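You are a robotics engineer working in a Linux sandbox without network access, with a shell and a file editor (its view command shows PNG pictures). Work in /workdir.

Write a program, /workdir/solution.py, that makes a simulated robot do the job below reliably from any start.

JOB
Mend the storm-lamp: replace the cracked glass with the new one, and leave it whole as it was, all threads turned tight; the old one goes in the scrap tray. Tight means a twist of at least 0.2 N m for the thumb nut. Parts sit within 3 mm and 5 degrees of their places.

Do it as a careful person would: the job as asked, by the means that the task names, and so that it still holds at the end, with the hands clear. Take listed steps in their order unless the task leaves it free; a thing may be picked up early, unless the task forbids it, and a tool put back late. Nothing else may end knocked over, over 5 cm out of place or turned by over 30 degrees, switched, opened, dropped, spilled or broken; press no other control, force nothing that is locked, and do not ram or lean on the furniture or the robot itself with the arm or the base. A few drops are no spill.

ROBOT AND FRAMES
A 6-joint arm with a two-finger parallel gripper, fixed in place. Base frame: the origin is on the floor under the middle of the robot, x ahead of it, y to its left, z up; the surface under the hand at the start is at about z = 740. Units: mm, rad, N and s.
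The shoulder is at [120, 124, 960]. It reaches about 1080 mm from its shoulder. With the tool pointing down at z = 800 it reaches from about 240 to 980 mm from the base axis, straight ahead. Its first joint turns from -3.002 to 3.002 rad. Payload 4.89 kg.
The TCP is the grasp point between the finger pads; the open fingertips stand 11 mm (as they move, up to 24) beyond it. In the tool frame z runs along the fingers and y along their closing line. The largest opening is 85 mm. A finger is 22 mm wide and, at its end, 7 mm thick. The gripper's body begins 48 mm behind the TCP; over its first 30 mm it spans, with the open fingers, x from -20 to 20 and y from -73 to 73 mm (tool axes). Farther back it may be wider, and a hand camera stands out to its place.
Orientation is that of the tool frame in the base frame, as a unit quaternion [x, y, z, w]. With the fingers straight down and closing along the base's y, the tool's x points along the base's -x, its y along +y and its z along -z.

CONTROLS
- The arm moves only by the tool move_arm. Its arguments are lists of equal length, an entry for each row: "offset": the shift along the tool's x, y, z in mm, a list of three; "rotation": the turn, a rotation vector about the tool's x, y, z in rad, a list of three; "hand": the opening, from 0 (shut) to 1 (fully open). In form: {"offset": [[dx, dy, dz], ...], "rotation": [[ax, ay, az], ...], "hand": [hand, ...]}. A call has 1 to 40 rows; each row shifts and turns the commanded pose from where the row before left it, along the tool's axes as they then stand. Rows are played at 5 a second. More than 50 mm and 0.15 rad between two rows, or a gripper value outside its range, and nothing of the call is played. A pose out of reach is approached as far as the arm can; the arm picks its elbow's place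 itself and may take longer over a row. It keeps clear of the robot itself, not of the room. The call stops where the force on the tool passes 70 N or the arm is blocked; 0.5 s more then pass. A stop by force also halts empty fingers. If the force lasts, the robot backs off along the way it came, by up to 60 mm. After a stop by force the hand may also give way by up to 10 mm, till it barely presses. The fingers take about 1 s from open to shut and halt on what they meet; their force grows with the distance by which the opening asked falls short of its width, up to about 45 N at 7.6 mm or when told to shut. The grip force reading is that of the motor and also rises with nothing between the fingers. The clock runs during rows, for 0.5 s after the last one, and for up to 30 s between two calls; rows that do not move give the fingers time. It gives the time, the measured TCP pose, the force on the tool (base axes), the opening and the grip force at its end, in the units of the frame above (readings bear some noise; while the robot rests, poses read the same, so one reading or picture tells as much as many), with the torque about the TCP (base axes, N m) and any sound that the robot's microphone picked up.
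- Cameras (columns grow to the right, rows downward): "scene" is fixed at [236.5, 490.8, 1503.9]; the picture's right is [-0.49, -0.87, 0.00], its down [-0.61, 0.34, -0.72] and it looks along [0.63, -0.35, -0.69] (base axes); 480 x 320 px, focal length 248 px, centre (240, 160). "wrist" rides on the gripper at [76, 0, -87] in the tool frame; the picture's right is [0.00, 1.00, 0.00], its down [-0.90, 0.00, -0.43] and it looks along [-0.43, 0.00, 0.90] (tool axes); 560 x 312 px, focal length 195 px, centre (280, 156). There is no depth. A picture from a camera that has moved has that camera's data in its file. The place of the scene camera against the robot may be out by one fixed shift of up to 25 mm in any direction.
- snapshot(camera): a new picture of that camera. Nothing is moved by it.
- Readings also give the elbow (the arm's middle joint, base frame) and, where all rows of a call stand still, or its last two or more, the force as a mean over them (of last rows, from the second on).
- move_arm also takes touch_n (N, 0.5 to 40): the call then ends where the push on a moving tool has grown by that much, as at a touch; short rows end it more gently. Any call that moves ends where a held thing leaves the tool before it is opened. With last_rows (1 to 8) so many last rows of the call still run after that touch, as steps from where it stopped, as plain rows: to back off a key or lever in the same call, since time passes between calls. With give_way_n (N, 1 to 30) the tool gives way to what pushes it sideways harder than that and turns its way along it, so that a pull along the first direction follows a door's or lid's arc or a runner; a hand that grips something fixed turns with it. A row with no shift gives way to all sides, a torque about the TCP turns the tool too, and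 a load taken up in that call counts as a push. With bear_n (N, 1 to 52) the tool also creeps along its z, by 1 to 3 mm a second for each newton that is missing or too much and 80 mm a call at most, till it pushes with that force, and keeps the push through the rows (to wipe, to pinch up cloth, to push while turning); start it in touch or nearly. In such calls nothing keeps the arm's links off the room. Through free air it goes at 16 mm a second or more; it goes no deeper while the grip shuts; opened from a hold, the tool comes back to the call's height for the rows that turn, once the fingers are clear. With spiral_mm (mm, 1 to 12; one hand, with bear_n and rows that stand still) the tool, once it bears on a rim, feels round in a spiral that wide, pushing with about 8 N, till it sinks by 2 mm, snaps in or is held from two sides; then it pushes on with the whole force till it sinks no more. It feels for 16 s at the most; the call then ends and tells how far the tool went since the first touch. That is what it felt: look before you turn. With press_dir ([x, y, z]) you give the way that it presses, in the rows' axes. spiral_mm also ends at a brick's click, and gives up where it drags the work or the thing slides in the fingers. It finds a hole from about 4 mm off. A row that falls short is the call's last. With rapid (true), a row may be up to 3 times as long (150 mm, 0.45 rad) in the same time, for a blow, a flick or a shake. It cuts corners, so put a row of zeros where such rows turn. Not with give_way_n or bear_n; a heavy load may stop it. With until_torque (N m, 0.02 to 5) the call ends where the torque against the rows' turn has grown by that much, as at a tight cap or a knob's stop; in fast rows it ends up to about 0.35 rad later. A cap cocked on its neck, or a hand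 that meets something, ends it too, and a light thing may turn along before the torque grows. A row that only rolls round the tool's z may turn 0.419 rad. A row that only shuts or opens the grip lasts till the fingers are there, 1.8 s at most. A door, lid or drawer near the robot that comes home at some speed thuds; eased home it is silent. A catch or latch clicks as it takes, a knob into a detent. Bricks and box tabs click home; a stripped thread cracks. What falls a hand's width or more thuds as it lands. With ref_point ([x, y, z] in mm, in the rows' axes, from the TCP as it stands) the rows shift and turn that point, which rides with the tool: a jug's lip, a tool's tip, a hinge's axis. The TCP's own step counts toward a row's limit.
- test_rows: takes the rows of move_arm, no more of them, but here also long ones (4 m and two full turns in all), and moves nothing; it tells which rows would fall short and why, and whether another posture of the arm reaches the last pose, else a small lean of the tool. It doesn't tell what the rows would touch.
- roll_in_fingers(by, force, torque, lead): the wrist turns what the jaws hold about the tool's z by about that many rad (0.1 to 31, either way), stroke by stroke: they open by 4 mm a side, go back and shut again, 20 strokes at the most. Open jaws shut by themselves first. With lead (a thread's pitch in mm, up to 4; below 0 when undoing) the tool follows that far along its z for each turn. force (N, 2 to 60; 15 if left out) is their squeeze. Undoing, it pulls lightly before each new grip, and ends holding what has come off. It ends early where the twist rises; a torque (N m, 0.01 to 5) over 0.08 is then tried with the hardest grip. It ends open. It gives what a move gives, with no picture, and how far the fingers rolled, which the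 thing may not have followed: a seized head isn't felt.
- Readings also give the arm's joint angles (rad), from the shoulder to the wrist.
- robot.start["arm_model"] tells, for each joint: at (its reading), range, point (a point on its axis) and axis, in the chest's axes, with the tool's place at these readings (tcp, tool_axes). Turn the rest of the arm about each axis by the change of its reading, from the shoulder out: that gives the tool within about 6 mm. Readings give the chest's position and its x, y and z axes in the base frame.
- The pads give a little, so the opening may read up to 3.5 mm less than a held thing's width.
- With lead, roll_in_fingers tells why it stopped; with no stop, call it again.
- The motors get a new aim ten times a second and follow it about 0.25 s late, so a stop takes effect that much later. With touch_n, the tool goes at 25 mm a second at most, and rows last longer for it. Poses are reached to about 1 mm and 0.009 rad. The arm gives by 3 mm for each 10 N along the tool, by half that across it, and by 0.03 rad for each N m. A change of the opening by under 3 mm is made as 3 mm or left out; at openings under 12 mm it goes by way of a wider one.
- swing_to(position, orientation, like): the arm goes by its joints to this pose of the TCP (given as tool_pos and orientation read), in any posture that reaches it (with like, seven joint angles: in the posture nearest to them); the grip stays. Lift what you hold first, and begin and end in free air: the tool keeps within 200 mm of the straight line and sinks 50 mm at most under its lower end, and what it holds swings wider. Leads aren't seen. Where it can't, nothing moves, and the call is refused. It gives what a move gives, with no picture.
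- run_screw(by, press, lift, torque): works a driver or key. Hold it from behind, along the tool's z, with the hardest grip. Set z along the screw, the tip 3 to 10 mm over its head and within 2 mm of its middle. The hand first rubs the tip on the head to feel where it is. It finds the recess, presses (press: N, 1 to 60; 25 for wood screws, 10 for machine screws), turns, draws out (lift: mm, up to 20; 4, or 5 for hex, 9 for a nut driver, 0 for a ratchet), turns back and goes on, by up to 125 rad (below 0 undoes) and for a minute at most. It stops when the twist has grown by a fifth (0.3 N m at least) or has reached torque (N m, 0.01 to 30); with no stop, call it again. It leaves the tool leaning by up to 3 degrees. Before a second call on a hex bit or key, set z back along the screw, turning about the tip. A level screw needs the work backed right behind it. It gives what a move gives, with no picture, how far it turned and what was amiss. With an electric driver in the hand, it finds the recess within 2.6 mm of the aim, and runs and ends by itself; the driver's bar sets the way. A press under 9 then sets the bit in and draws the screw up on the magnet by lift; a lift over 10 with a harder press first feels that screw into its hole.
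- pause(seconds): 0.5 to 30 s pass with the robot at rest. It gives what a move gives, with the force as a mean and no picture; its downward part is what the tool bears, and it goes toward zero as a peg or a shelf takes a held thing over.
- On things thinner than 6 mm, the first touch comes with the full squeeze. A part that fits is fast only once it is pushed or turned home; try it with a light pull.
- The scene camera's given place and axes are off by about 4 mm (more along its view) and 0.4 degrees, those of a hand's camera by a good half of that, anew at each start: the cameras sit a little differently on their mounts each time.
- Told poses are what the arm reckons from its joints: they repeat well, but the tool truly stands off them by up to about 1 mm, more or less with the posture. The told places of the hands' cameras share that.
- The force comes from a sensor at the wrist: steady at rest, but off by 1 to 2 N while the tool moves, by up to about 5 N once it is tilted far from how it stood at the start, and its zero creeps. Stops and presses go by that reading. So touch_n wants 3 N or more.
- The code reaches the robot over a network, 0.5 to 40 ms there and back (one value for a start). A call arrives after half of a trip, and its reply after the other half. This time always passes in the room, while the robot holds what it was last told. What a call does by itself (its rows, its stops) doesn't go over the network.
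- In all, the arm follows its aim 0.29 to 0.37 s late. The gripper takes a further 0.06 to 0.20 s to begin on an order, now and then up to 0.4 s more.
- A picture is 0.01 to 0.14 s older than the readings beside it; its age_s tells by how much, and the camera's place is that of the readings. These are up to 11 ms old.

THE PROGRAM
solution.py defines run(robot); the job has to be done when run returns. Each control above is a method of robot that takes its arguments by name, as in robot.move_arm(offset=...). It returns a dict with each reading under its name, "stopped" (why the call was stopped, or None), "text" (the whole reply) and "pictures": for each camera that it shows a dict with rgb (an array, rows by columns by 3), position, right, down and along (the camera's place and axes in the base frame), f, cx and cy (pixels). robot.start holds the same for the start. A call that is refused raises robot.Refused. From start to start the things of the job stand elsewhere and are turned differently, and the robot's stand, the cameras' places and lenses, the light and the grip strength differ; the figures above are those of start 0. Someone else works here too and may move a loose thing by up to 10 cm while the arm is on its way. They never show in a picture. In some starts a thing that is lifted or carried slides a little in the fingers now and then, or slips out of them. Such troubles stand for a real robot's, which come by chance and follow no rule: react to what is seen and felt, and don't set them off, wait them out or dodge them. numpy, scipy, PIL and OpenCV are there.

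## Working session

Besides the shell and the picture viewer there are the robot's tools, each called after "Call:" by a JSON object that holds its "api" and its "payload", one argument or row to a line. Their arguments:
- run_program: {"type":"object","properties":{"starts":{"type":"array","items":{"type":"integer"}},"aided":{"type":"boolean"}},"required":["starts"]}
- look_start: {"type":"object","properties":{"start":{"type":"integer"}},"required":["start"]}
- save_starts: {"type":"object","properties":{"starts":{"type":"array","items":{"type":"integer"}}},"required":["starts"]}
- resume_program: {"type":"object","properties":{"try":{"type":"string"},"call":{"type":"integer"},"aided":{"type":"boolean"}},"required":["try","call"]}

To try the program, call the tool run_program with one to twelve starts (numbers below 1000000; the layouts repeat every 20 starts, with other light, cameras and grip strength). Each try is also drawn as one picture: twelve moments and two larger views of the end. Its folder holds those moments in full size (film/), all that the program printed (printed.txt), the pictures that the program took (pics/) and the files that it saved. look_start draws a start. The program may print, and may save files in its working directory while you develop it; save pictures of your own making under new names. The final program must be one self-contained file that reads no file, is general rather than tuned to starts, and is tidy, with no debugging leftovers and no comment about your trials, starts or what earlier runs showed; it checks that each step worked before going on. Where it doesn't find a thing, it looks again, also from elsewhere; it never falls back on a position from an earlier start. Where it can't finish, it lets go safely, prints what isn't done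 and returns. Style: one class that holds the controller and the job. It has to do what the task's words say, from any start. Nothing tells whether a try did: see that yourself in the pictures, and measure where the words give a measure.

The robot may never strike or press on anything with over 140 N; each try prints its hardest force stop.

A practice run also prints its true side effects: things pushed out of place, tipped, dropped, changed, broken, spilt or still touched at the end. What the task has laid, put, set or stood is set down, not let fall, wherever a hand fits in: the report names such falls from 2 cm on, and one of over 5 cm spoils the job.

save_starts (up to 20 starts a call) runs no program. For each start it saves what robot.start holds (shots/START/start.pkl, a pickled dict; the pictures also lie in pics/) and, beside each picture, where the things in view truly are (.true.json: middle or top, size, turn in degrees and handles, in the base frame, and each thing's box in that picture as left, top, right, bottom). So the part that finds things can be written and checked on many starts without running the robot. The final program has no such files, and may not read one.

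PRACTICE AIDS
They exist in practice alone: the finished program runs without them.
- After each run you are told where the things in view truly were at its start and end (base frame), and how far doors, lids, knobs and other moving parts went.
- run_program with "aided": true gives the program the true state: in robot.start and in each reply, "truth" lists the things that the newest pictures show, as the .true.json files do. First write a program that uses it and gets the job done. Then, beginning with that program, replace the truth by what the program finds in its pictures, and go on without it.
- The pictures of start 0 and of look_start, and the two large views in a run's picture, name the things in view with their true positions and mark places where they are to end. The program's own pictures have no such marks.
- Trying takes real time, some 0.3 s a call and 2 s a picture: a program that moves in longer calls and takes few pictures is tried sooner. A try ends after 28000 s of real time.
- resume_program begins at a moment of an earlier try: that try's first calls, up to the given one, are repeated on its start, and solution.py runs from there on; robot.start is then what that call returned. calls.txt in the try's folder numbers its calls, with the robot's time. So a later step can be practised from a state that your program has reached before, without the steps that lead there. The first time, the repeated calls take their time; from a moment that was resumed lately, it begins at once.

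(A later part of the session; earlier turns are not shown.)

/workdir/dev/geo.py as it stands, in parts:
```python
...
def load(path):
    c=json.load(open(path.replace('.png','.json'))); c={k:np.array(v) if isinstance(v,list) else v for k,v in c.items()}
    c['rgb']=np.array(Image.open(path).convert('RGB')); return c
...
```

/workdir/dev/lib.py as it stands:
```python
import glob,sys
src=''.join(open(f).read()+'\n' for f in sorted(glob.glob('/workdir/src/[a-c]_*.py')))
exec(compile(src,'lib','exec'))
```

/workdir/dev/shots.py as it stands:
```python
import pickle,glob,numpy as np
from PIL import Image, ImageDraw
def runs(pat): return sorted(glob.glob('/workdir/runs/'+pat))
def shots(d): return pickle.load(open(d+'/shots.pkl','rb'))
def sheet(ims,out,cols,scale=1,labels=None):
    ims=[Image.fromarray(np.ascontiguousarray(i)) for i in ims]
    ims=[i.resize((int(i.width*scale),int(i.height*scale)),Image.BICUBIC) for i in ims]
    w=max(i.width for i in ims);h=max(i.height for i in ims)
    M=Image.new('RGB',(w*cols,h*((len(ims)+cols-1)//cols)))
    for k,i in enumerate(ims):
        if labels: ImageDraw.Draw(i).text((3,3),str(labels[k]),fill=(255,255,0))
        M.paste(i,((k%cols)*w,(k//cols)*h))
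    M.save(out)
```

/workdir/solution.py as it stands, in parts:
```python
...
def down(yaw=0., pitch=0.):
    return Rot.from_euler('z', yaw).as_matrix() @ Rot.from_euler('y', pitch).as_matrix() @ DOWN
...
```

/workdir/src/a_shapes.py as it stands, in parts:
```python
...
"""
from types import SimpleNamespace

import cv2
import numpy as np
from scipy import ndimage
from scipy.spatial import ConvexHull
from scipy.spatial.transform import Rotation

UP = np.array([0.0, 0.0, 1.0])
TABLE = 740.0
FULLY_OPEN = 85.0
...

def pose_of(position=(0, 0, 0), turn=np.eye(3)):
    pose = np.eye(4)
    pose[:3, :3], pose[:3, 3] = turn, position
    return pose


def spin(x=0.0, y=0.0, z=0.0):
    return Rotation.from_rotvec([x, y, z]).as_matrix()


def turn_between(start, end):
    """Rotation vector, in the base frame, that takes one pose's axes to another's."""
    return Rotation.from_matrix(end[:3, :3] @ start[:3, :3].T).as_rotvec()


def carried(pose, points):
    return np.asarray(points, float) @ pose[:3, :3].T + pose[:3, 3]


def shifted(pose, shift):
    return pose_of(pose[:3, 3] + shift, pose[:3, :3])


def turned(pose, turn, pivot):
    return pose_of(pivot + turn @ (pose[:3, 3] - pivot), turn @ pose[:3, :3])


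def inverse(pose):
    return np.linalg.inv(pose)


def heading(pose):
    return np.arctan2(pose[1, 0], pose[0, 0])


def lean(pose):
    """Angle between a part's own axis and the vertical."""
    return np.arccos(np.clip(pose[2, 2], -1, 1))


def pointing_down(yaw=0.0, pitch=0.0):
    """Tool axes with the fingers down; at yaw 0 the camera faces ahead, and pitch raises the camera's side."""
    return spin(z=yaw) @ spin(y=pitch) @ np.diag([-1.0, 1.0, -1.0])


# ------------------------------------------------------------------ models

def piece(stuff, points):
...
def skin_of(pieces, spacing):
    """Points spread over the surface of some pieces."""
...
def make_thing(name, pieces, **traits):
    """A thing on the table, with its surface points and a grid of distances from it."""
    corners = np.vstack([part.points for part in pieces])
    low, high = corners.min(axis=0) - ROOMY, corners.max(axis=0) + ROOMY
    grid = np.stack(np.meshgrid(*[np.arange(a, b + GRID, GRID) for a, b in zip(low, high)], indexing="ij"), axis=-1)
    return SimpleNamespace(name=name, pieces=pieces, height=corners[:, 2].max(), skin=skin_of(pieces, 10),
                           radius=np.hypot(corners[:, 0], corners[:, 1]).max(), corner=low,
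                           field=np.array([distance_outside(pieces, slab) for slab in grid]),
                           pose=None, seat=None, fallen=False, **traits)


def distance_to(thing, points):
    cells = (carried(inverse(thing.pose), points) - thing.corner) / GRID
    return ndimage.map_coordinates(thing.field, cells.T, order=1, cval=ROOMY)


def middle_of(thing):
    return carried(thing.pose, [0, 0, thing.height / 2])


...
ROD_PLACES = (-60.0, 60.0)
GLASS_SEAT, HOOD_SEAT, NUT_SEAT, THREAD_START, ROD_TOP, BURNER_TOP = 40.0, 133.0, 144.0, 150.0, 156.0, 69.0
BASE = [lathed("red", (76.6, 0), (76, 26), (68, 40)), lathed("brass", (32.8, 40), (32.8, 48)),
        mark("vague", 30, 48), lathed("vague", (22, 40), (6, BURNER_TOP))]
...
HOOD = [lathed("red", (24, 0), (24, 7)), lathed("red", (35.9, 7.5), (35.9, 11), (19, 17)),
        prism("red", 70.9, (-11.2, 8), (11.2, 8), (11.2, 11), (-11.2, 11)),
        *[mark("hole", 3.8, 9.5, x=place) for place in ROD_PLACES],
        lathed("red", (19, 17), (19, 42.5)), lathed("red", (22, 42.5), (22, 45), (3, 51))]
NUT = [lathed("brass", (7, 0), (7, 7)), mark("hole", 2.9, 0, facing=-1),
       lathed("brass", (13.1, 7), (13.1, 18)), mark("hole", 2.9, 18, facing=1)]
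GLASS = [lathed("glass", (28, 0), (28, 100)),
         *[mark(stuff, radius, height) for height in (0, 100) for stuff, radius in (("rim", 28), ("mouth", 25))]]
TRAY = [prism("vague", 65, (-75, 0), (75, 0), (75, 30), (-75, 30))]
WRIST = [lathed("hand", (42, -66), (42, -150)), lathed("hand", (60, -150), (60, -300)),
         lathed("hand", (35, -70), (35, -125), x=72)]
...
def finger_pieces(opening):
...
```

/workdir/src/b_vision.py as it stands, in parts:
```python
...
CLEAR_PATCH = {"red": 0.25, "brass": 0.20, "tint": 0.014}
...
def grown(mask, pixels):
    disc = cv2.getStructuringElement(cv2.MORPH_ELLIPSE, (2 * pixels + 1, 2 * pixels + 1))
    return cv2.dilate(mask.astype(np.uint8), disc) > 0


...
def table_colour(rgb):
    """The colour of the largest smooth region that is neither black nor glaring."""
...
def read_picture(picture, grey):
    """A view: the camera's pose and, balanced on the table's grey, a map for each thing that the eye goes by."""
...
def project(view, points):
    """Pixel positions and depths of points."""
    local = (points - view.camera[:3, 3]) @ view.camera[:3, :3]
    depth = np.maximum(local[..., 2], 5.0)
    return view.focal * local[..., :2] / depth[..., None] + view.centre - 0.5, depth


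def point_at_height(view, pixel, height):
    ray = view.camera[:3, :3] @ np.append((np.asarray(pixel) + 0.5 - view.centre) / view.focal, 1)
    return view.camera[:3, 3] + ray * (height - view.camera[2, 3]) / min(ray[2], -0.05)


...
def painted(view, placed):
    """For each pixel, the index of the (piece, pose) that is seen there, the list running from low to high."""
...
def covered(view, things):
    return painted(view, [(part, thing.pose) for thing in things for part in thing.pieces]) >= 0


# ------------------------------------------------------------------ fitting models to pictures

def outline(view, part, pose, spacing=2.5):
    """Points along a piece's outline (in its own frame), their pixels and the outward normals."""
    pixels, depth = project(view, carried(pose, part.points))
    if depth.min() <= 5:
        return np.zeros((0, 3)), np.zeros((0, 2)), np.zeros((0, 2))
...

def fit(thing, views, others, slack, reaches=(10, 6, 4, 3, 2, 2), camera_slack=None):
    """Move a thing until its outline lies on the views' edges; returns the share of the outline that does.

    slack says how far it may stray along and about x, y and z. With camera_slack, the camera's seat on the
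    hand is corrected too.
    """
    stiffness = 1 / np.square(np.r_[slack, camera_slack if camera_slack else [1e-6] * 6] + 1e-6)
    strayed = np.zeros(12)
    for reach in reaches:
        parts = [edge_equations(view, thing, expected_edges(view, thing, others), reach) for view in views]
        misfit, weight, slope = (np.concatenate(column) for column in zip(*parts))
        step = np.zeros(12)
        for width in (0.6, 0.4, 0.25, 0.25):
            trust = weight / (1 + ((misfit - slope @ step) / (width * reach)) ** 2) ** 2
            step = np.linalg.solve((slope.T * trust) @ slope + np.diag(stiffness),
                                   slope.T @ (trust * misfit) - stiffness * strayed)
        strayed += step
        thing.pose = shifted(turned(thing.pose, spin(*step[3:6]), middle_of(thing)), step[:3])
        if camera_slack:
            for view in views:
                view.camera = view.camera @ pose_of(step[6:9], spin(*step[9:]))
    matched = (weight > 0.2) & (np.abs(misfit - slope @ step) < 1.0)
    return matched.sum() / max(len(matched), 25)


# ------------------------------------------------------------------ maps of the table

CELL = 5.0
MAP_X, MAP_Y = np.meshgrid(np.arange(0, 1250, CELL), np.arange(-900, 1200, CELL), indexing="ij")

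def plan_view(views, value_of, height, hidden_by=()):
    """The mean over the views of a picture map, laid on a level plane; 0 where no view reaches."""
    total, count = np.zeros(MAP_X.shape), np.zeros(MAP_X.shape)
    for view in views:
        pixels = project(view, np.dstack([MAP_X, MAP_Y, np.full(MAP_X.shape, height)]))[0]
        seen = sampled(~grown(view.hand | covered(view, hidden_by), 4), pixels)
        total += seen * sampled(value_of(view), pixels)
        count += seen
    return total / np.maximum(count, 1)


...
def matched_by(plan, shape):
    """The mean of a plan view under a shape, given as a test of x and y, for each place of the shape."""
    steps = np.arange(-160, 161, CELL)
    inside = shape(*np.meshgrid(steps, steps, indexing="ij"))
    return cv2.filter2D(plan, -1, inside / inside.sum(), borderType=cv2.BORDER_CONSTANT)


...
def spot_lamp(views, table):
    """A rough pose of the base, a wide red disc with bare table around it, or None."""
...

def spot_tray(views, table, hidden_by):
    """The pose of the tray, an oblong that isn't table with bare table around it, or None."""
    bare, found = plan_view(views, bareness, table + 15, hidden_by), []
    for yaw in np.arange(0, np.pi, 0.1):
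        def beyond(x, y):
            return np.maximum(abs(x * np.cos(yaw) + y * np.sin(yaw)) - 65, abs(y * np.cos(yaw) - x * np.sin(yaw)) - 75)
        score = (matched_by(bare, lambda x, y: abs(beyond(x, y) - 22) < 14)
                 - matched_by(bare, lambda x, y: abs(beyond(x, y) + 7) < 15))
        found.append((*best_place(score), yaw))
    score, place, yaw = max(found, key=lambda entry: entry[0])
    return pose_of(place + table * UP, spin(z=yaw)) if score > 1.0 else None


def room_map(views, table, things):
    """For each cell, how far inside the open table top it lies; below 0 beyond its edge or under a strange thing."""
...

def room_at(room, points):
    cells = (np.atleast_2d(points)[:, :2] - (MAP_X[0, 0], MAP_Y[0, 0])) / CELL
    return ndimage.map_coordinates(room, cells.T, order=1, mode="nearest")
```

```bash
cd /workdir && python - <<'EOF'
import re
p='src/b_vision.py'; s=open(p).read()
old=s[s.index('def fit(thing'):s.index('    strayed = np.zeros(12)')]
new='''def fit(thing, views, others, slack, reaches=(10, 6, 4, 3, 2, 2), axes=np.eye(3), camera_slack=None):
    """Move a thing until its outline lies on the views' edges; returns the share of the outline that does.

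    slack says how far it may stray along and about the three axes. With camera_slack, the camera's seat on
    the hand is corrected too.
    """
    frames = block_diag(axes, axes, np.eye(6))
    stiffness = frames / np.square(np.r_[slack, camera_slack or np.zeros(6)] + 1e-5) @ frames.T
'''
s=s.replace(old,new)
s=s.replace('''(slope.T * trust) @ slope + np.diag(stiffness),
                                   slope.T @ (trust * misfit) - stiffness * strayed)''','''(slope.T * trust) @ slope + stiffness,
                                   slope.T @ (trust * misfit) - stiffness @ strayed)''')
s=s.replace('''# ------------------------------------------------------------------ maps of the table
''','''# ------------------------------------------------------------------ finding a part that may lie anyhow

def open_to_view(view, others):
    return ~grown(view.hand | covered(view, others), 2)


def patches(view, part, others, height):
    """The patches of a part's colour and about its size, as (place at that height, pixel, mask)."""
    coloured = (view.cues[part.colour] > CLEAR_PATCH[part.colour]) & open_to_view(view, others)
    coloured = ndimage.binary_opening(coloured)
    count, labels, _, middles = cv2.connectedComponentsWithStats(grown(coloured, 3).astype(np.uint8))
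    found = []
    for index in range(1, count):
        mask, place = coloured & (labels == index), point_at_height(view, middles[index], height)
        area = mask.sum() * (project(view, place)[1] / view.focal) ** 2
        if 0.15 < area / part.area < 4:
            found.append((place, middles[index], mask))
    return found


def meeting_point(views, pixels):
    """The point nearest to the rays through one pixel of each view, and by how much they miss it."""
    eyes = [view.camera[:3, 3] for view in views]
    rays = [unit(ray_through(view, pixel)) for view, pixel in zip(views, pixels)]
    across = [np.eye(3) - np.outer(ray, ray) for ray in rays]
    point = np.linalg.solve(sum(across), sum(flat @ eye for flat, eye in zip(across, eyes)))
    return point, max(np.linalg.norm(flat @ (point - eye)) for flat, eye in zip(across, eyes))


def attitudes(part):
    """Turns that cover all the ways in which a part can lie."""
    for tilt in np.linspace(0, np.pi, 9):
        for swing in np.linspace(0, 2 * np.pi, max(1, round(16 * np.sin(tilt))), endpoint=False):
            for twist in np.arange(0, np.pi, 0.27) if part.has_arms else [0]:
                yield spin(z=swing) @ spin(y=tilt) @ spin(z=twist)


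def identify(part, views, others, point, masks):
    """Give a part the pose that best explains its patches around a point; returns how well it does."""
    windows = [open_to_view(view, others) for view in views]

    def likeness(pose):
        part.pose = pose
        shapes = [covered(view, [part]) & window for view, window in zip(views, windows)]
        return sum((shape & mask).sum() / (shape | mask).sum() for shape, mask in zip(shapes, masks)) / len(views)

    guesses = [pose_of(point - turn @ part.skin.mean(axis=0), turn) for turn in attitudes(part)]
    results = []
    for part.pose in sorted(guesses, key=likeness)[-8:]:
        for _ in range(2):
            quality = fit(part, views, others, ANYHOW, (8, 6, 4, 3, 2))
        results.append((quality + likeness(part.pose), quality, part.pose))
    _, quality, part.pose = max(results, key=lambda result: result[0])
    return quality


# ------------------------------------------------------------------ maps of the table
''')
s=s.replace('''def point_at_height(view, pixel, height):
    ray = view.camera[:3, :3] @ np.append((np.asarray(pixel) + 0.5 - view.centre) / view.focal, 1)
''','''def ray_through(view, pixel):
    return view.camera[:3, :3] @ np.append((np.asarray(pixel) + 0.5 - view.centre) / view.focal, 1)


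def point_at_height(view, pixel, height):
    ray = ray_through(view, pixel)
''')
s=s.replace('''# ------------------------------------------------------------------ fitting models to pictures
''','''# ------------------------------------------------------------------ fitting models to pictures

STANDING = (15, 15, 0.2, 0, 0, 0.2)
ANYHOW = (15, 15, 15, 0.3, 0.3, 0.3)

''')
s=s.replace('''def spot_tray(''','''def lamp_heading(views, lamp):
    """The direction in which a thumb nut shows on each side of the lamp's middle."""
    brass = plan_view(views, lambda view: view.cues["brass"] > CLEAR_PATCH["brass"], lamp[2, 3] + NUT_SEAT + 16)
    brass = matched_by(brass, lambda x, y: np.hypot(x, y) < 20)
    return max(np.arange(0, np.pi, 0.05),
               key=lambda yaw: map_at(brass, carried(lamp @ pose_of(turn=spin(z=yaw)),
                                                     [(x, 0, 0) for x in ROD_PLACES])).prod())


def spot_tray(''')
s=s.replace('''def room_at(room, points):
    cells = (np.atleast_2d(points)[:, :2] - (MAP_X[0, 0], MAP_Y[0, 0])) / CELL
    return ndimage.map_coordinates(room, cells.T, order=1, mode="nearest")''','').rstrip()+'\n'
s=s.replace('''def plan_view(''','''def map_at(plan, points):
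    cells = (np.atleast_2d(points)[:, :2] - (MAP_X[0, 0], MAP_Y[0, 0])) / CELL
    return ndimage.map_coordinates(plan, cells.T, order=1, mode="nearest")


def plan_view(''')
open(p,'w').write(s)

p='src/a_shapes.py'; s=open(p).read()
s=s.replace('from scipy import ndimage\n','from scipy import ndimage\nfrom scipy.linalg import block_diag\n')
s=s.replace('from types import SimpleNamespace\n','from functools import lru_cache, partial\nfrom itertools import pairwise, product\nfrom types import SimpleNamespace\n')
s=s.replace('''def pose_of(''','''def unit(vector):
    return vector / np.linalg.norm(vector)


def pose_of(''')
s=s.replace('''def carried(''','''def apart(first, second):
    return np.linalg.norm(first[:3, 3] - second[:3, 3])


def carried(''')
s=s.replace('''# ------------------------------------------------------------------ models
''','''# ------------------------------------------------------------------ the arm's build

SHOULDER = np.array([60.0, 0.0, 960.0])
SIDE_STEP, WRIST_STEP, TOOL_LENGTH, LONGEST_STRETCH = 133.0, 100.0, 242.0, 802.0
ROLL_LIMIT = 2.85
CAMERA_PLACE = np.array([76.0, 0.0, -87.0])


def wrist_of(position, direction):
    """For a TCP and a direction of the fingers: the tool's x with the last joint at 0, and the arm's stretch."""
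    wrist = position - TOOL_LENGTH * direction - SHOULDER
    swing = np.arctan2(wrist[1], wrist[0]) - np.arcsin(SIDE_STEP / max(np.hypot(*wrist[:2]), SIDE_STEP))
    side = np.array([-np.sin(swing), np.cos(swing), 0])
    back = unit(np.cross(side, direction))
    return back, np.linalg.norm(wrist - SIDE_STEP * side + WRIST_STEP * back)


def tool_pose(position, roll, direction=-UP):
    """The tool's pose at a given angle of the last joint."""
    back = wrist_of(position, direction)[0]
    return pose_of(position, np.column_stack([back, np.cross(direction, back), direction]) @ spin(z=roll))


def roll_of(tool):
    back = wrist_of(tool[:3, 3], tool[:3, 2])[0]
    return np.arctan2(-back @ tool[:3, 1], back @ tool[:3, 0])


def reachable(tool):
    nearest = min(np.hypot(*(point - SHOULDER)[:2]) for point in carried(tool, [(0, 0, 0), (0, 0, -TOOL_LENGTH)]))
    return nearest > 240 and wrist_of(tool[:3, 3], tool[:3, 2])[1] < LONGEST_STRETCH and abs(roll_of(tool)) < 2.95


def blended(start, goal, share):
    position, direction = ((1 - share) * start[:3, column] + share * goal[:3, column] for column in (3, 2))
    return tool_pose(position, (1 - share) * roll_of(start) + share * roll_of(goal), unit(direction))


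def poses_between(start, goal, stride, turn=0.135):
    """Tool poses at most a stride and a turn apart that lead to a goal within the last joint's range."""
    count = max(apart(start, goal) / stride, 1)
    while True:
        count = int(np.ceil(count))
        poses = [blended(start, goal, (index + 1) / count) for index in range(count)]
        widest = max(np.linalg.norm(turn_between(*pair)) for pair in pairwise([start] + poses))
        if widest <= turn:
            return poses
        count *= widest / turn


# ------------------------------------------------------------------ models
''')
s=s.replace('''def middle_of(thing):''','''def lowest(thing):
    return carried(thing.pose, thing.skin)[:, 2].min()


def highest(thing):
    return carried(thing.pose, thing.skin)[:, 2].max()


def middle_of(thing):''')
s=s.replace('pose=None, seat=None, fallen=False, **traits','pose=None, seat=None, **traits')
s=s.rstrip()+'''


@lru_cache
def hand_skin(opening):
    return np.vstack([skin_of(finger_pieces(opening), 9), skin_of(WRIST, 20)])
'''
open(p,'w').write(s)
EOF
cat > src/c_job.py <<'EOF'
# ------------------------------------------------------------------ the job

LEAD = 1.0 / (2 * np.pi)
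TIGHT = 0.33
STILL = np.zeros(3)


class LampMender:
    """The arm's controller and the job. A step that goes wrong raises RuntimeError and is tried again."""

    def __init__(self, robot):
        self.robot = robot
        self.take(robot.start)
        self.opening = FULLY_OPEN
        self.held = self.grasp = None
        self.grey = self.room = None
        self.mounts, self.camera_fix, self.wide_views = [], np.eye(4), []

        # width: between the pads; gape: the opening around it; pinch: the TCP's height over its foot
        glass = dict(colour="tint", area=4500, has_arms=False, width=56, gape=FULLY_OPEN, squeeze=5, pinch=82)
        nut = dict(colour="brass", area=520, has_arms=False, width=26.5, gape=38, squeeze=26.5, pinch=28)
        self.base, self.tray = make_thing("base", BASE), make_thing("scrap tray", TRAY)
        self.old_glass = make_thing("cracked glass", GLASS, **glass)
        self.new_glass = make_thing("new glass", GLASS, **glass)
        self.hood = make_thing("hood", HOOD, colour="red", area=5200, has_arms=True, width=44, gape=64, squeeze=44,
                               pinch=41)
        self.nuts = [make_thing(name, NUT, **nut) for name in ("first nut", "second nut")]
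        self.parts = [self.old_glass, self.new_glass, self.hood, *self.nuts]
        self.old_glass.seat, self.hood.seat = pose_of(GLASS_SEAT * UP), pose_of(HOOD_SEAT * UP)
        for nut, place in zip(self.nuts, ROD_PLACES):
            nut.seat = pose_of((place, 0, NUT_SEAT))

    def mend(self):
        steps = [("find the lamp", self.find_lamp), ("find the tray and the new glass", self.find_rest)]
        steps += [(f"take off the {part.name}", partial(self.take_off, part)) for part in (*self.nuts, self.hood)]
        steps += [("put the cracked glass in the scrap tray", self.scrap),
                  ("fit the new glass", partial(self.install, self.new_glass, pose_of(GLASS_SEAT * UP))),
                  ("fit the hood", partial(self.install, self.hood, pose_of(HOOD_SEAT * UP)))]
        for nut, place in zip(self.nuts, ROD_PLACES):
            steps.append((f"screw the {nut.name} tight", partial(self.screw_on, nut, place)))
        steps.append(("check the lamp", self.inspect))
        for index, (words, step) in enumerate(steps):
            if not self.succeeds(words, step):
                print("Not done: " + "; ".join(words for words, _ in steps[index:]) + ".")
                return
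        print("The lamp is mended and the cracked glass is in the scrap tray.")

    def succeeds(self, words, step):
        for _ in range(6):
            try:
                step()
                return True
            except (RuntimeError, self.robot.Refused) as setback:
                print(f"Setback ({words}): {setback}.")
                self.recover()
        return False

    # -------------------------------------------------------------- steps

    def find_lamp(self):
        """Find the lamp, measure it from close by and, with it, the camera's seat on the hand."""
        scene = self.robot.snapshot(camera="scene")["pictures"]["scene"]
        hint = spot_lamp([read_picture(scene, table_colour(scene["rgb"]))], TABLE)
        places = [] if hint is None else [hint[:3, 3]]
        for place in places + [np.array([600.0, y, TABLE]) for y in (0, 300, -300)]:
            self.wide_views = [self.overlook(place + (0, aside, 0), 470) for aside in (-150, 150, 0)]
            lamp = spot_lamp(self.wide_views, TABLE)
            if lamp is not None:
                self.place_lamp(lamp @ pose_of(turn=spin(z=lamp_heading(self.wide_views, lamp))))
                if self.fit_lamp(self.wide_views, camera_slack=(2, 2, 3, 0.005, 0.005, 0.005)) > 0.5:
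                    break
        else:
            raise RuntimeError("no lamp in sight")
        self.camera_fix = inverse(self.wide_views[0].told) @ self.wide_views[0].camera
        self.room = room_map(self.wide_views, TABLE, self.known())
        views = [self.look_from(tool_pose(carried(self.base.pose, (place, 0, height)), roll))
                 for place, height, roll in ((60, 240, 0.8), (60, 210, -2.34), (-60, 240, -0.8), (-60, 210, 2.34))]
        if self.fit_lamp(views, camera_slack=(3, 3, 5, 0.006, 0.006, 0.006)) < 0.65:
            raise RuntimeError("the lamp is not where it seemed to be")
        self.camera_fix = inverse(views[0].told) @ views[0].camera
        for view in self.wide_views:
            view.camera = view.told @ self.camera_fix

    def find_rest(self):
        self.find_tray()
        self.search(self.new_glass, self.base.pose[:3, 3])
        self.room = room_map(self.wide_views, TABLE, self.known())

    def take_off(self, part):
        if part.seat is None:
            return self.search(part, middle_of(part))
        self.sight_lamp(part.seat[0, 3])
        self.reach_for(part)
        if part is self.hood:
            self.grip(part)
        else:
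            self.unscrew(part)
        self.lift(TABLE + ROD_TOP + 22)
        self.park()

    def scrap(self):
        glass = self.old_glass
        if glass.seat is None:
            self.search(glass, middle_of(glass))
        self.find_tray()
        if glass.seat is None and self.in_tray(glass):
            return
        if glass.seat is not None:
            self.sight_lamp(0)
        self.fetch(glass)
        spots = [self.tray.pose @ pose_of((x, y, 4)) for x, y in product((0, -12, 12, -20, 20), (0, -15, 15, -28, 28))]
        spots = [spot for spot in spots if reachable(tool_pose(spot[:3, 3] + (glass.pinch + 65) * UP, 0))]
        if not spots:
            raise RuntimeError("the tray is out of reach")
        self.set_down(min(spots, key=partial(apart, self.tray.pose)), 55)
        self.find_tray()
        if not self.in_tray(glass):
            raise RuntimeError("the cracked glass is not in the tray")

    def install(self, part, seat):
        """Bring a part to its seat on the lamp and see that it sits there."""
        if part.seat is not None:
            return
        self.bring(part, seat)
        self.let_go()
        self.confirm(part, seat)

    def screw_on(self, nut, place):
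        if nut.seat is None:
            self.bring(nut, pose_of((place, 0, THREAD_START)))
            self.open_to(nut.gape)
            nut.seat = pose_of((place, 0, THREAD_START))
            self.place_lamp(self.base.pose)
        else:
            self.sight_lamp(place)
            self.reach_for(nut)
        self.tighten(nut)
        self.let_go()
        self.confirm(nut, pose_of((place, 0, NUT_SEAT)))

    def inspect(self):
        views = self.sight_lamp(0)
        for part in (self.hood, *self.nuts):
            if not self.sits(part, part.seat, views):
                raise RuntimeError(f"the {part.name} is not in its place")
        self.overlook(self.base.pose[:3, 3] - (120, 0, 0), 450)

    def recover(self):
        """Put down what is still in the hand, or back out with open fingers."""
        for _ in range(4):
            try:
                self.rows([STILL] * 5, [STILL] * 5)
                if self.held is not None and self.held.seat is None and self.holding():
                    self.lift(max(lowest(self.held) + 10, self.top_below(self.held) + 22))
                    self.park()
                else:
                    self.let_go()
                return
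            except (RuntimeError, self.robot.Refused) as setback:
                print(f"Setback (making the hand free): {setback}.")

    # -------------------------------------------------------------- threads

    def unscrew(self, nut):
        """Turn the nut between the open fingers off its thread; ends holding it."""
        for _ in range(12):
            self.new_grip(nut, ROLL_LIMIT)
            self.turn_nut(nut, -2 * ROLL_LIMIT, 0.4)
            if nut.seat[2, 3] >= THREAD_START and self.comes_free():
                return
            self.open_to(nut.gape)
        raise RuntimeError("the nut does not come off")

    def comes_free(self):
        """Pull lightly on the held nut, and go back if the thread still holds it."""
        self.rows([STILL] * 3, [STILL] * 3)
        slack = self.reading["mean force"][2]
        self.rows([(0, 0, -0.5)] * 5 + [STILL] * 3, [STILL] * 8)
        if self.reading["mean force"][2] > min(slack, 0) - 2.5:
            return True
        self.rows([(0, 0, 2.5)], [STILL])
        return False

    def tighten(self, nut):
        """Run the nut between the open fingers down its thread and twist it tight."""
        zeros = []
        for _ in range(12):
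            self.new_grip(nut, -ROLL_LIMIT)
            zeros.append(self.free_torque)
            while (left := ROLL_LIMIT - roll_of(self.tool)) > 0.1:
                free_run = (nut.seat[2, 3] - NUT_SEAT - 0.5) / LEAD
                angle, pace = (min(left, free_run), 0.4) if free_run > 0.4 else (left, 0.12)
                if self.turn_nut(nut, angle, pace, until_torque=0.14) and self.twist_home(nut, np.mean(zeros)):
                    return
            self.open_to(nut.gape)
        nut.seat = None
        raise RuntimeError("the nut does not get tight")

    def twist_home(self, nut, zero):
        """Turn on in small steps while the twist rises; tells whether it got to tight."""
        twists = []
        while roll_of(self.tool) < ROLL_LIMIT + 0.1:
            self.turn_nut(nut, 0.05, 0.05)
            twists.append(self.reading["wrist_torque"][2] - zero)
            if len(twists) >= 2 and np.mean(twists[-2:]) >= TIGHT:
                return True
            if len(twists) >= 4 and np.mean(twists[-3:]) < 0.06:
                break
        return False

    def new_grip(self, nut, roll):
        self.roll(roll - roll_of(self.tool), 0.4)
        self.settle(tool_pose(nut.pose[:3, 3] + nut.pinch * UP, roll), 0.4)
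        self.free_torque = self.reading["wrist_torque"][2]
        self.grip(nut)

    def turn_nut(self, nut, angle, pace, **options):
        """Turn the held nut and follow its thread; tells whether the turn was stopped."""
        before = roll_of(self.tool)
        stopped = self.roll(angle, pace, LEAD, **options)
        nut.seat[2, 3] = np.clip(nut.seat[2, 3] - LEAD * (roll_of(self.tool) - before), NUT_SEAT, THREAD_START)
        self.place_lamp(self.base.pose)
        return stopped

    # -------------------------------------------------------------- handling

    def fetch(self, part):
        self.reach_for(part)
        self.grip(part)
        self.lift(TABLE + BURNER_TOP + 24 if part.seat is not None else lowest(part) + 25)

    def reach_for(self, part):
        """Bring the open fingers around a part, looking on the way until it is seen to stand still."""
        for _ in range(8):
            turns = (0, np.pi) if part.has_arms else np.arange(0, 2 * np.pi, np.pi / 8)
            goal = self.roomiest([part.pose @ pose_of(part.pinch * UP, pointing_down(turn)) for turn in turns],
                                 part.gape, part)
            above = shifted(goal, (part.height - part.pinch + 40) * UP)
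            self.open_to(part.gape)
            self.travel(above)
            before = part.pose
            if not self.locate(part, self.look()):
                self.search(part, middle_of(part))
            elif apart(before, part.pose) < 2.5:
                goal = shifted(goal, part.pose[:3, 3] - before[:3, 3])
                if part.has_arms:
                    goal = turned(goal, spin(*turn_between(before, part.pose)), goal[:3, 3])
                self.settle(shifted(goal, above[2, 3] * UP - goal[2, 3] * UP), 0.5)
                if self.feel(goal, 5, 6):
                    raise RuntimeError(f"the fingers met something on the way to the {part.name}")
                self.settle(goal, 0.4)
                before = part.pose
                if self.locate(part, self.look()) and apart(before, part.pose) < 2.5:
                    part.pose = before
                    return
                self.back_out(part)
        raise RuntimeError(f"the {part.name} does not stay in one place")

    def grip(self, part):
        self.opening = part.width - part.squeeze
        self.rows([STILL], [STILL])
        self.held, self.grasp = part, inverse(self.tool) @ part.pose
        if not self.holding() or abs(self.reading["opening"] - part.width) > 3:
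            self.open_to(part.gape)
            raise RuntimeError(f"the fingers missed the {part.name}")

    def holding(self):
        return self.reading["opening"] > 5 and self.reading["grip_force"] > 7

    def lift(self, height):
        """Raise the held part straight up until its lowest point is at a height."""
        part = self.held
        part.seat = None
        start = lowest(part)
        self.move(shifted(self.tool, min(height - start, 12) * UP), 3)
        self.move(shifted(self.tool, (height - lowest(part)) * UP), 12)

    def park(self):
        """Stand the held part on a free spot of the table near the lamp."""
        part = self.held
        spots = np.c_[MAP_X.ravel(), MAP_Y.ravel()]
        room = self.room.ravel() - part.radius
        for thing in self.known(part):
            room = np.minimum(room, np.linalg.norm(spots - thing.pose[:2, 3], axis=1) - thing.radius - part.radius)
        from_shoulder = np.linalg.norm(spots - SHOULDER[:2], axis=1)
        cost = (np.linalg.norm(spots - part.pose[:2, 3], axis=1) + 0.5 * abs(from_shoulder - 480)
                + 5 * np.maximum(85 - room, 0) + 1000 * (abs(from_shoulder - 550) > 220))
        self.set_down(pose_of((*spots[cost.argmin()], TABLE), spin(z=heading(part.pose))), 25)

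    def set_down(self, spot, hover):
        """Carry the held part over a spot, lower it until it stands, and see that it does."""
        part = self.held
        turns = np.arange(-np.pi, np.pi, np.pi / 8)
        spot = self.roomiest([spot @ pose_of(turn=spin(z=turn)) @ inverse(self.grasp) for turn in turns],
                             part.gape, part) @ self.grasp
        self.travel(shifted(spot, hover * UP) @ inverse(self.grasp))
        if self.check_grasp():
            self.settle(shifted(spot, hover * UP) @ inverse(self.grasp), 1)
        if not self.feel(shifted(self.tool, (spot[2, 3] + 6 - lowest(part)) * UP), 5, 5):
            self.feel(shifted(self.tool, -14 * UP), 1.5, 4)
        for _ in range(2):
            if lowest(part) > spot[2, 3] + 2:
                self.feel(shifted(self.tool, (spot[2, 3] - 5 - lowest(part)) * UP), 1.5, 4)
        self.let_go()
        part.pose = pose_of((*part.pose[:2, 3], spot[2, 3]), spin(z=heading(part.pose)))
        if part is not self.old_glass and not self.locate(part, self.look()):
            self.search(part, middle_of(part))

    def bring(self, part, seat):
        """Fetch a part and lower it onto its seat; ends holding it there."""
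        self.sight_lamp(seat[0, 3])
        self.fetch(part)
        hover = (BURNER_TOP if part is self.new_glass else ROD_TOP) + 22 - seat[2, 3]
        turns = (0, np.pi) if part.has_arms else np.arange(0, 2 * np.pi, np.pi / 8)
        seat = inverse(self.base.pose) @ self.roomiest(
            [self.base.pose @ seat @ pose_of(turn=spin(z=turn)) @ inverse(self.grasp) for turn in turns],
            part.gape, part, 0.0) @ self.grasp

        def over_seat(shift):
            return shifted(self.base.pose @ seat, shift) @ inverse(self.grasp)

        beside = [over_seat(spin(z=heading(self.base.pose) + turn) @ (0, 160, hover)) for turn in (0, np.pi)]
        self.travel(self.roomiest([pose for pose in beside if pose[0, 3] < self.base.pose[0, 3]], self.opening, part))
        self.check_grasp()
        self.travel(over_seat(hover * UP))
        before = self.base.pose
        quality = self.fit_lamp([self.look()], slack=(15, 15, 0.1, 0, 0, 0.001))
        if quality < 0.5 or apart(before, self.base.pose) > 2.5:
            self.place_lamp(before)
            raise RuntimeError("the lamp has moved")
        self.place_lamp(before)
        entry = (GLASS_SEAT + 8 if part is self.new_glass else ROD_TOP + 8 * (part is self.hood) - 15 * (part is self.hood)) - seat[2, 3]
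        self.settle(over_seat(hover * UP), 0.4)
        if not self.feel(over_seat((entry + 4) * UP), 3, 5):
            for radius, angle in [(0, 0)] + [(r, k * np.pi / 3 + r) for r in (0.9, 1.7) for k in range(6)]:
                aside = spin(z=angle) @ (radius, 0, 0)
                self.settle(over_seat(aside + (entry + 3) * UP), 0.25)
                self.feel(over_seat(aside - 4 * UP), 1.2, 4)
                if part.pose[2, 3] - (self.base.pose @ seat)[2, 3] < 2.8:
                    return
                self.move(shifted(self.tool, (TABLE + seat[2, 3] + entry + 3 - part.pose[2, 3]) * UP), 4)
        raise RuntimeError(f"the {part.name} does not go onto its seat")

    def let_go(self):
        part = self.held
        self.open_to(max(part.gape if part is not None else 0, self.opening))
        self.back_out(part)

    def back_out(self, part):
        """Draw the fingers back from around a part."""
        rise = 25 if part is None else highest(part) + 40 - self.tool[2, 3]
        self.move(shifted(self.tool, max(rise, 5) / self.tool[2, 2] * self.tool[:3, 2]), 12)

    def top_below(self, part):
        """The height of whatever stands under or close around a part."""
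        near = [thing for thing in self.known(part)
                if np.linalg.norm((thing.pose - part.pose)[:2, 3]) < thing.radius + part.radius]
        return max([TABLE] + [highest(thing) for thing in near])

    # -------------------------------------------------------------- looking

    def look(self):
        picture = self.robot.snapshot(camera="wrist")["pictures"]["wrist"]
        if self.grey is None:
            self.grey = table_colour(picture["rgb"])
        view = read_picture(picture, self.grey)
        view.camera = view.told @ self.camera_fix
        fingers = [(finger, self.tool) for finger in finger_pieces(self.reading["opening"])]
        view.hand = grown(painted(view, fingers) >= 0, 2)
        return view

    def look_from(self, tool):
        while not reachable(tool):
            tool = tool_pose(tool[:3, 3] + 10 * unit((500, 0, 1050) - tool[:3, 3]) * (1, 1, 0.2),
                             np.clip(roll_of(tool), -ROLL_LIMIT, ROLL_LIMIT), tool[:3, 2])
        self.travel(tool)
        return self.look()

    def overlook(self, place, height, yaw=0.0):
        """A view straight down on a place from a height over the table."""
        self.open_to(FULLY_OPEN)
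        axes = pointing_down(yaw, 0.25)
        eye = np.array([*place[:2], TABLE + height]) - spin(z=yaw) @ (30, 0, 0)
        return self.look_from(pose_of(eye - axes @ CAMERA_PLACE, axes))

    def known(self, *but):
        return [thing for thing in (self.base, self.tray, *self.parts)
                if thing.pose is not None and not any(thing is other for other in but)]

    def place_lamp(self, pose):
        self.base.pose = pose
        for part in self.parts:
            if part.seat is not None:
                part.pose = pose @ part.seat

    def fit_lamp(self, views, slack=STANDING, **options):
        nuts = [nut for nut in self.nuts if nut.seat is not None]
        pieces = BASE + [SimpleNamespace(**vars(part) | {"points": carried(nut.seat, part.points)})
                         for nut in nuts for part in NUT]
        lamp = SimpleNamespace(pieces=pieces, pose=self.base.pose, height=ROD_TOP)
        for reaches in ((10, 6, 4), (3, 2, 2)):
            quality = fit(lamp, views, self.known(self.base, *nuts), slack, reaches, **options)
            self.place_lamp(lamp.pose)
        return quality

    def sight_lamp(self, place):
        """Measure the lamp from opposite sides of a place on the line through its rods."""
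        self.open_to(FULLY_OPEN)
        for _ in range(4):
            before = self.base.pose
            rolls = (0.8, -2.34) if roll_of(self.tool) > -0.8 else (-2.34, 0.8)
            views = [self.look_from(tool_pose(carried(before, (place, 0, 215)), roll)) for roll in rolls]
            if self.fit_lamp(views) < 0.6:
                lamp = spot_lamp([self.overlook(before[:3, 3], 450)], TABLE)
                self.place_lamp(before if lamp is None else pose_of(lamp[:3, 3], before[:3, :3]))
            elif apart(before, self.base.pose) < 6:
                return views
        raise RuntimeError("the lamp is not clearly in sight")

    def find_tray(self):
        for aside in (0, 250, -250):
            if self.tray.pose is None:
                self.tray.pose = spot_tray(self.wide_views, TABLE, self.known())
            place = self.base.pose[:3, 3] + (0, aside, 0) if self.tray.pose is None else self.tray.pose[:3, 3]
            view = self.overlook(place, 400)
            self.wide_views.append(view)
            self.tray.pose = spot_tray([view], TABLE, self.known(self.tray, self.old_glass))
            if self.tray.pose is not None:
                return
        raise RuntimeError("no scrap tray in sight")

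    def in_tray(self, part):
        return bool((abs(carried(inverse(self.tray.pose), middle_of(part))) < (50, 60, 70)).all())

    def locate(self, part, view):
        """Refine the pose of a part that should be in view; tells whether it is there."""
        if part.seat is not None:
            before = self.base.pose
            found = self.fit_lamp([view], slack=(15, 15, 0.1, 0, 0, 0.001)) > 0.5 and apart(before, self.base.pose) < 2.5
            self.place_lamp(before)
            if not found:
                raise RuntimeError("the lamp has moved")
            return True
        before = part.pose
        if fit(part, [view], self.known(part), STANDING) > self.fair(part):
            return True
        part.pose = before
        return False

    @staticmethod
    def fair(part):
        return 0.45 if part.colour == "tint" else 0.65

    def search(self, part, near):
        """Look for a part around a place, then over the whole table."""
        lamp, tried = self.base.pose[:3, 3], []
        others = self.known(part)
        for place, height in [(near, 380)] + [(lamp + (x, y, 0), 470) for x in (-120, 80) for y in (0, -300, 300)]:
            view = self.overlook(place, height)
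            self.wide_views.append(view)
            found = [place for place, _, _ in patches(view, part, others, TABLE + part.height / 2)
                     if map_at(self.room, place)[0] > -40]
            for place in sorted(found, key=lambda place: np.linalg.norm(place - near))[:3]:
                if all(np.linalg.norm(place - other) > 30 for other in tried) and self.examine(part, place):
                    return
                tried.append(place)
        part.pose = pose_of((*near[:2], TABLE))
        raise RuntimeError(f"the {part.name} is nowhere in sight")

    def examine(self, part, place):
        """Look at a place from two sides for a part; tells whether it is there."""
        others = self.known(part)
        part.pose = pose_of((*place[:2], TABLE))
        height = self.top_below(part) + part.height + 70
        views = [self.look_from(tool_pose(np.array([*place[:2], height]), roll)) for roll in (1.2, -1.2)]
        for pair in product(*[patches(view, part, others, place[2]) for view in views]):
            point, miss = meeting_point(views, [pixel for _, pixel, _ in pair])
            if miss < 15 and -10 < point[2] - TABLE < 220 and np.linalg.norm((point - place)[:2]) < 70:
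                if identify(part, views, others, point, [mask for _, _, mask in pair]) > self.fair(part):
                    if part.colour == "tint" and part.pose[2, 2] < 0:
                        part.pose = part.pose @ pose_of(part.height * UP, spin(x=np.pi))
                    if lean(part.pose) < 0.12 and abs(part.pose[2, 3] - TABLE) < 8:
                        part.pose = pose_of((*part.pose[:2, 3], TABLE), spin(z=heading(part.pose)))
                        fit(part, views, others, STANDING)
                    return True
        return False

    def check_grasp(self):
        """See how the held part sits in the fingers; tells whether it has slid."""
        part, view = self.held, self.look()
        others, axes, expected = self.known(part), self.tool[:3, :3], part.pose
        results = []
        for sunk, tilt in product((0, 7, 15), (0, -0.15, 0.15)):
            part.pose = shifted(turned(expected, spin(*tilt * axes[:, 1]), self.tool[:3, 3]), sunk * axes[:, 2])
            results.append((fit(part, [view], others, (10, 0.5, 10, 0.02, 0.2, 0.2), axes=axes), part.pose))
        freely, pose = max(results, key=lambda result: result[0])
        part.pose = expected
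        firmly = fit(part, [view], others, (0.2, 0.05, 0.05, 0, 0, 0.2), axes=axes)
        slid = freely > firmly + 0.1
        self.grasp = inverse(self.tool) @ (pose if slid else part.pose)
        part.pose = self.tool @ self.grasp
        return slid

    def sits(self, part, seat, views):
        """Whether the views show a part on its seat."""
        wanted = part.pose = self.base.pose @ seat
        quality = fit(part, views, self.known(part), (5, 5, 5, 0.1, 0.1, 0.1))
        off, tilt = part.pose[:3, 3] - wanted[:3, 3], lean(part.pose)
        return quality > 0.8 * self.fair(part) and np.linalg.norm(off) < 2.8 and tilt < 0.07

    def confirm(self, part, seat):
        part.seat = seat
        views = self.sight_lamp(seat[0, 3])
        if not self.sits(part, seat, views):
            part.seat = None
            raise RuntimeError(f"the {part.name} does not sit right")
        self.place_lamp(self.base.pose)

    # -------------------------------------------------------------- planning

    def clearance(self, tool, opening, ignored=None):
        """How far the hand at a pose keeps from everything else; what it holds counts unless it is ignored."""
        points = hand_skin(round(opening))
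        if self.held is not None and self.held is not ignored:
            points = np.vstack([points, carried(self.grasp, self.held.skin)])
        points = carried(tool, points)
        heights = points[:, 2] - TABLE
        gaps = [distance_to(thing, points).min() for thing in self.known(self.held, ignored)]
        return min(heights.min() + 12, (map_at(self.room, points) + heights / 5)[heights < 300].min(initial=99), *gaps)

    def roomiest(self, tools, opening, ignored, roll=None):
        """Of some tool poses, one that can be reached, has room, and asks for little turning."""
        tools = [tool for tool in tools if reachable(tool)]
        if not tools:
            raise RuntimeError("the place is out of reach")
        roll = roll_of(self.tool) / 2 if roll is None else roll
        return max(tools, key=lambda tool: min(self.clearance(tool, opening, ignored), 16) - abs(roll_of(tool) - roll))

    def plan_route(self, goal):
        """Corners of a short, low and clear way to a pose: up, across, perhaps round the lamp, and down."""
        start, opening = self.tool, max(self.opening, self.held.width if self.held is not None else 0)
        level, routes = max(start[2, 3], goal[2, 3]), []
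        detours = [] if self.room is None else [
            carried(self.base.pose, spin(z=angle) @ (160, 0, 0)) for angle in np.arange(8) * np.pi / 4]
        for rise, detour in product((0, 25, 55, 90, 140, 210), [None] + detours):
            first, last = (shifted(pose, (level + rise - pose[2, 3]) * UP) for pose in (start, goal))
            route = [start, first, last, goal]
            if detour is not None:
                middle = blended(first, last, 0.5)
                route.insert(2, tool_pose(np.array([*detour[:2], level + rise]), roll_of(middle), middle[:3, 2]))
            routes.append((sum(apart(*leg) for leg in pairwise(route)) + rise * (4 if self.held is not None else 0), route))
        routes = [route for _, route in sorted(routes, key=lambda entry: entry[0])]
        if self.room is None:
            return routes[0]
        wanted = min(18, self.clearance(start, opening) - 2, self.clearance(goal, opening) - 2)
        for needed in (wanted, min(wanted, 8), min(wanted, 0)):
            for route in routes:
                if all(reachable(pose) and self.clearance(pose, opening) >= needed for leg in pairwise(route)
                       for pose in poses_between(*leg, 15, 0.25) if apart(pose, start) > 1 or leg[0] is not start):
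                    return route
        raise RuntimeError("there is no clear way")

    # -------------------------------------------------------------- moving

    def take(self, reading):
        self.reading = reading
        self.tool = pose_of(reading["tool_pos"], Rotation.from_quat(reading["orientation"]).as_matrix())

    def rows(self, offsets, rotations, **options):
        """Play rows; tells whether a touch or a twist that was asked for ended them."""
        for first in range(0, len(offsets), 40):
            shifts, turns = (np.array(rows[first:first + 40], float).tolist() for rows in (offsets, rotations))
            self.take(self.robot.move_arm(offset=shifts, rotation=turns,
                                          hand=[self.opening / FULLY_OPEN] * len(shifts), **options))
            stopped, part = self.reading["stopped"], self.held
            if part is not None and part.seat is None:
                part.pose = self.tool @ self.grasp
                if not self.holding() or "left the tool" in (stopped or ""):
                    self.held, self.opening = None, part.gape
                    raise RuntimeError(f"the {part.name} has slipped out of the fingers")
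            if stopped and options and "asked" in stopped:
                return True
            if stopped:
                raise RuntimeError(stopped)
        return False

    def play(self, poses, **options):
        steps = [inverse(before) @ after for before, after in pairwise([self.tool] + poses)]
        return self.rows([step[:3, 3] for step in steps], [turn_between(np.eye(4), step) for step in steps], **options)

    def move(self, goal, stride):
        self.play(poses_between(self.tool, goal, stride))

    def feel(self, goal, stride, force):
        """Move towards a pose until something pushes back; tells whether anything did."""
        return self.play(poses_between(self.tool, goal, stride), touch_n=force)

    def settle(self, goal, tolerance):
        for _ in range(5):
            if apart(self.tool, goal) < tolerance and np.linalg.norm(turn_between(self.tool, goal)) < 0.012 * tolerance + 0.002:
                return
            self.play(poses_between(self.tool, goal, 8) + [goal])

    def travel(self, goal):
        poses = []
        for start, end in pairwise(self.plan_route(goal)):
            if apart(start, end) < 1 and abs(roll_of(end) - roll_of(start)) < 0.01 and (start[:3, 2] @ end[:3, 2]) > 0.9999:
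                continue
            poses += poses_between(start, end, 45 if self.held is None else 25) + [end]
        self.play(poses)
        self.settle(goal, 2)

    def roll(self, angle, pace, lead=0.0, **options):
        count = int(np.ceil(abs(angle) / pace))
        return count > 0 and self.rows([(0, 0, lead * angle / count)] * count, [(0, 0, angle / count)] * count, **options)

    def open_to(self, opening):
        if self.held is not None or opening != self.opening or abs(self.reading["opening"] - opening) > 3:
            self.held, self.opening = None, opening
            self.rows([STILL], [STILL])


def run(robot):
    LampMender(robot).mend()
EOF
cat > dev/build.py <<'EOF'
import glob,sys
src='\n\n'.join(open(f).read().rstrip()+'\n' for f in sorted(glob.glob('/workdir/src/[a-c]_*.py')))
for extra in sys.argv[1:]: src+='\n\n'+open('/workdir/dev/'+extra+'.py').read()
open('/workdir/solution.py','w').write(src); compile(src,'s','exec'); print(len(src.splitlines()),'lines')
EOF
cat > dev/log.py <<'EOF'
# ---- development logging
import time as _time, pickle as _pickle
np.set_printoptions(precision=1, suppress=True, linewidth=200)
_D = {'depth': 0, 'pics': 0, 'calls': 0, 'truth': [], 'fits': []}
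def _p(pose):
    return 'None' if pose is None else '(%.1f %.1f %.1f h%.1f l%.1f)' % (*pose[:3, 3], np.degrees(heading(pose)), np.degrees(lean(pose)))
def _true(part):
    key = {'base': 'base', 'hood': 'hood', 'first nut': 'nut', 'second nut': 'nut', 'new glass': 'new', 'cracked glass': 'cracked', 'scrap tray': 'tray'}[part.name]
    c = [t for t in _D['truth'] if key in t['name']]
    if not c or part.pose is None: return ''
    t = min(c, key=lambda t: np.linalg.norm(np.array(t.get('centre', t.get('top'))) - middle_of(part)))
    return ' err%s y%s t%s' % (middle_of(part) - t.get('centre', t.get('top')), t['yaw'], t.get('tilt'))
def _say(self, *words): print('%5.0f c%d p%d' % (self.reading['clock'], _D['calls'], _D['pics']), ' ' * _D['depth'], *words, flush=True)
_fit = fit
def fit(thing, *a, **k):
    q = _fit(thing, *a, **k); _D['fits'].append(round(float(q), 2)); return q
def _wrap(name, after=None, before=False):
    inner = getattr(LampMender, name)
    def outer(self, *a, **k):
        names = [x.name for x in a if hasattr(x, 'name')]
        if before: _say(self, '>', name, *names)
        _D['depth'] += before; n = len(_D['fits'])
        try: r = inner(self, *a, **k)
        finally: _D['depth'] -= before
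        if after: _say(self, name, *names, after(self, a, r), _D['fits'][n:][-10:] or '')
        return r
    setattr(LampMender, name, outer)
for _n in ('find_lamp', 'find_rest', 'take_off', 'scrap', 'install', 'screw_on', 'inspect', 'recover', 'search'):
    _wrap(_n, None, True)
_wrap('fit_lamp', lambda s, a, r: 'n%d %s%s' % (len(a[0]), _p(s.base.pose), _true(s.base)))
_wrap('locate', lambda s, a, r: '%s %s%s' % (r, _p(a[0].pose), _true(a[0])))
_wrap('examine', lambda s, a, r: '%s at %s %s%s' % (r, a[1], _p(a[0].pose), _true(a[0])))
_wrap('sits', lambda s, a, r: '%s %s%s' % (r, _p(inverse(s.base.pose) @ a[0].pose), _true(a[0])))
_wrap('find_tray', lambda s, a, r: _p(s.tray.pose) + _true(s.tray))
_wrap('check_grasp', lambda s, a, r: '%s %s%s' % (r, _p(pose_of(turn=np.diag([-1., 1, -1])) @ s.grasp), _true(s.held)))
_wrap('feel', lambda s, a, r: '%s %s F%s' % (r, _p(s.held.pose if s.held else s.tool), s.reading['ft_force']))
_wrap('grip', lambda s, a, r: 'o%s g%s F%s' % (s.reading['opening'], s.reading['grip_force'], s.reading['ft_force']))
_wrap('turn_nut', lambda s, a, r: '%s by %.2f z%.2f roll %.2f T%s F%s' % (r, a[1], a[0].seat[2, 3], roll_of(s.tool), s.reading['wrist_torque'][2], s.reading['ft_force']))
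_wrap('comes_free', lambda s, a, r: '%s %s' % (r, s.reading.get('mean force')))
_look = LampMender.look
def _look2(self):
    v = _look(self); _D['log'].append(('look', _D['pics'], self.reading['opening'], self.tool, self.camera_fix, {t.name: (t.pose, t.seat) for t in self.known()}, _D['truth']))
    _pickle.dump(_D['log'], open('log.pkl', 'wb')); return v
LampMender.look = _look2
_D['log'] = []
class _Spy:
    def __init__(s, robot): s.r = robot; s.start = robot.start; s.Refused = robot.Refused
    def snapshot(s, **k):
        r = s.r.snapshot(**k); _D['pics'] += 1; _D['calls'] += 1; _D['truth'] = r.get('truth', []); return r
    def move_arm(s, **k):
        r = s.r.move_arm(**k); _D['calls'] += 1
        odd = [x for x in r if 'sound' in x or 'reach' in x or 'short' in x]
        if odd: print('   !!', [(x, r[x]) for x in odd], r['clock'])
        return r
def run(robot):
    m = LampMender(_Spy(robot)); t = _time.process_time()
    m.mend(); _say(m, 'end cpu %.0f' % (_time.process_time() - t), 'fix', _p(m.camera_fix))
EOF
python dev/build.py log && python - <<'EOF'
import sys,time,pickle; sys.path.insert(0,'/workdir/dev')
from lib import *
s=pickle.load(open('/workdir/shots/9/start.pkl','rb'))
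t=time.time(); m=LampMender(SimpleNamespace(start=s)); print(time.time()-t, roll_of(m.tool), s['joint angles'][-1])
t=time.time(); print(len(hand_skin(85)),time.time()-t, [len(p.skin) for p in m.parts])
from shots import *
for r in ['008_start0','007_start0','010_start1']:
    for tag,rd,_ in shots('/workdir/runs/'+r):
        m.take(rd); print(round(roll_of(m.tool)-rd['joint angles'][-1],3),end=' ')
EOF
```

```text
1287 lines
0.2862703800201416 0.9973722513561942 0.995
760 0.0023679733276367188 [158, 158, 366, 54, 54]
0.002 0.002 0.002 0.003 0.002 0.003 0.001 0.002 0.004 0.001 0.001 0.001 0.002 0.003 0.002 0.002 0.001 0.001 0.001 0.001 -0.0 0.001 0.001 0.002 0.001 0.0 0.001 0.002 
```

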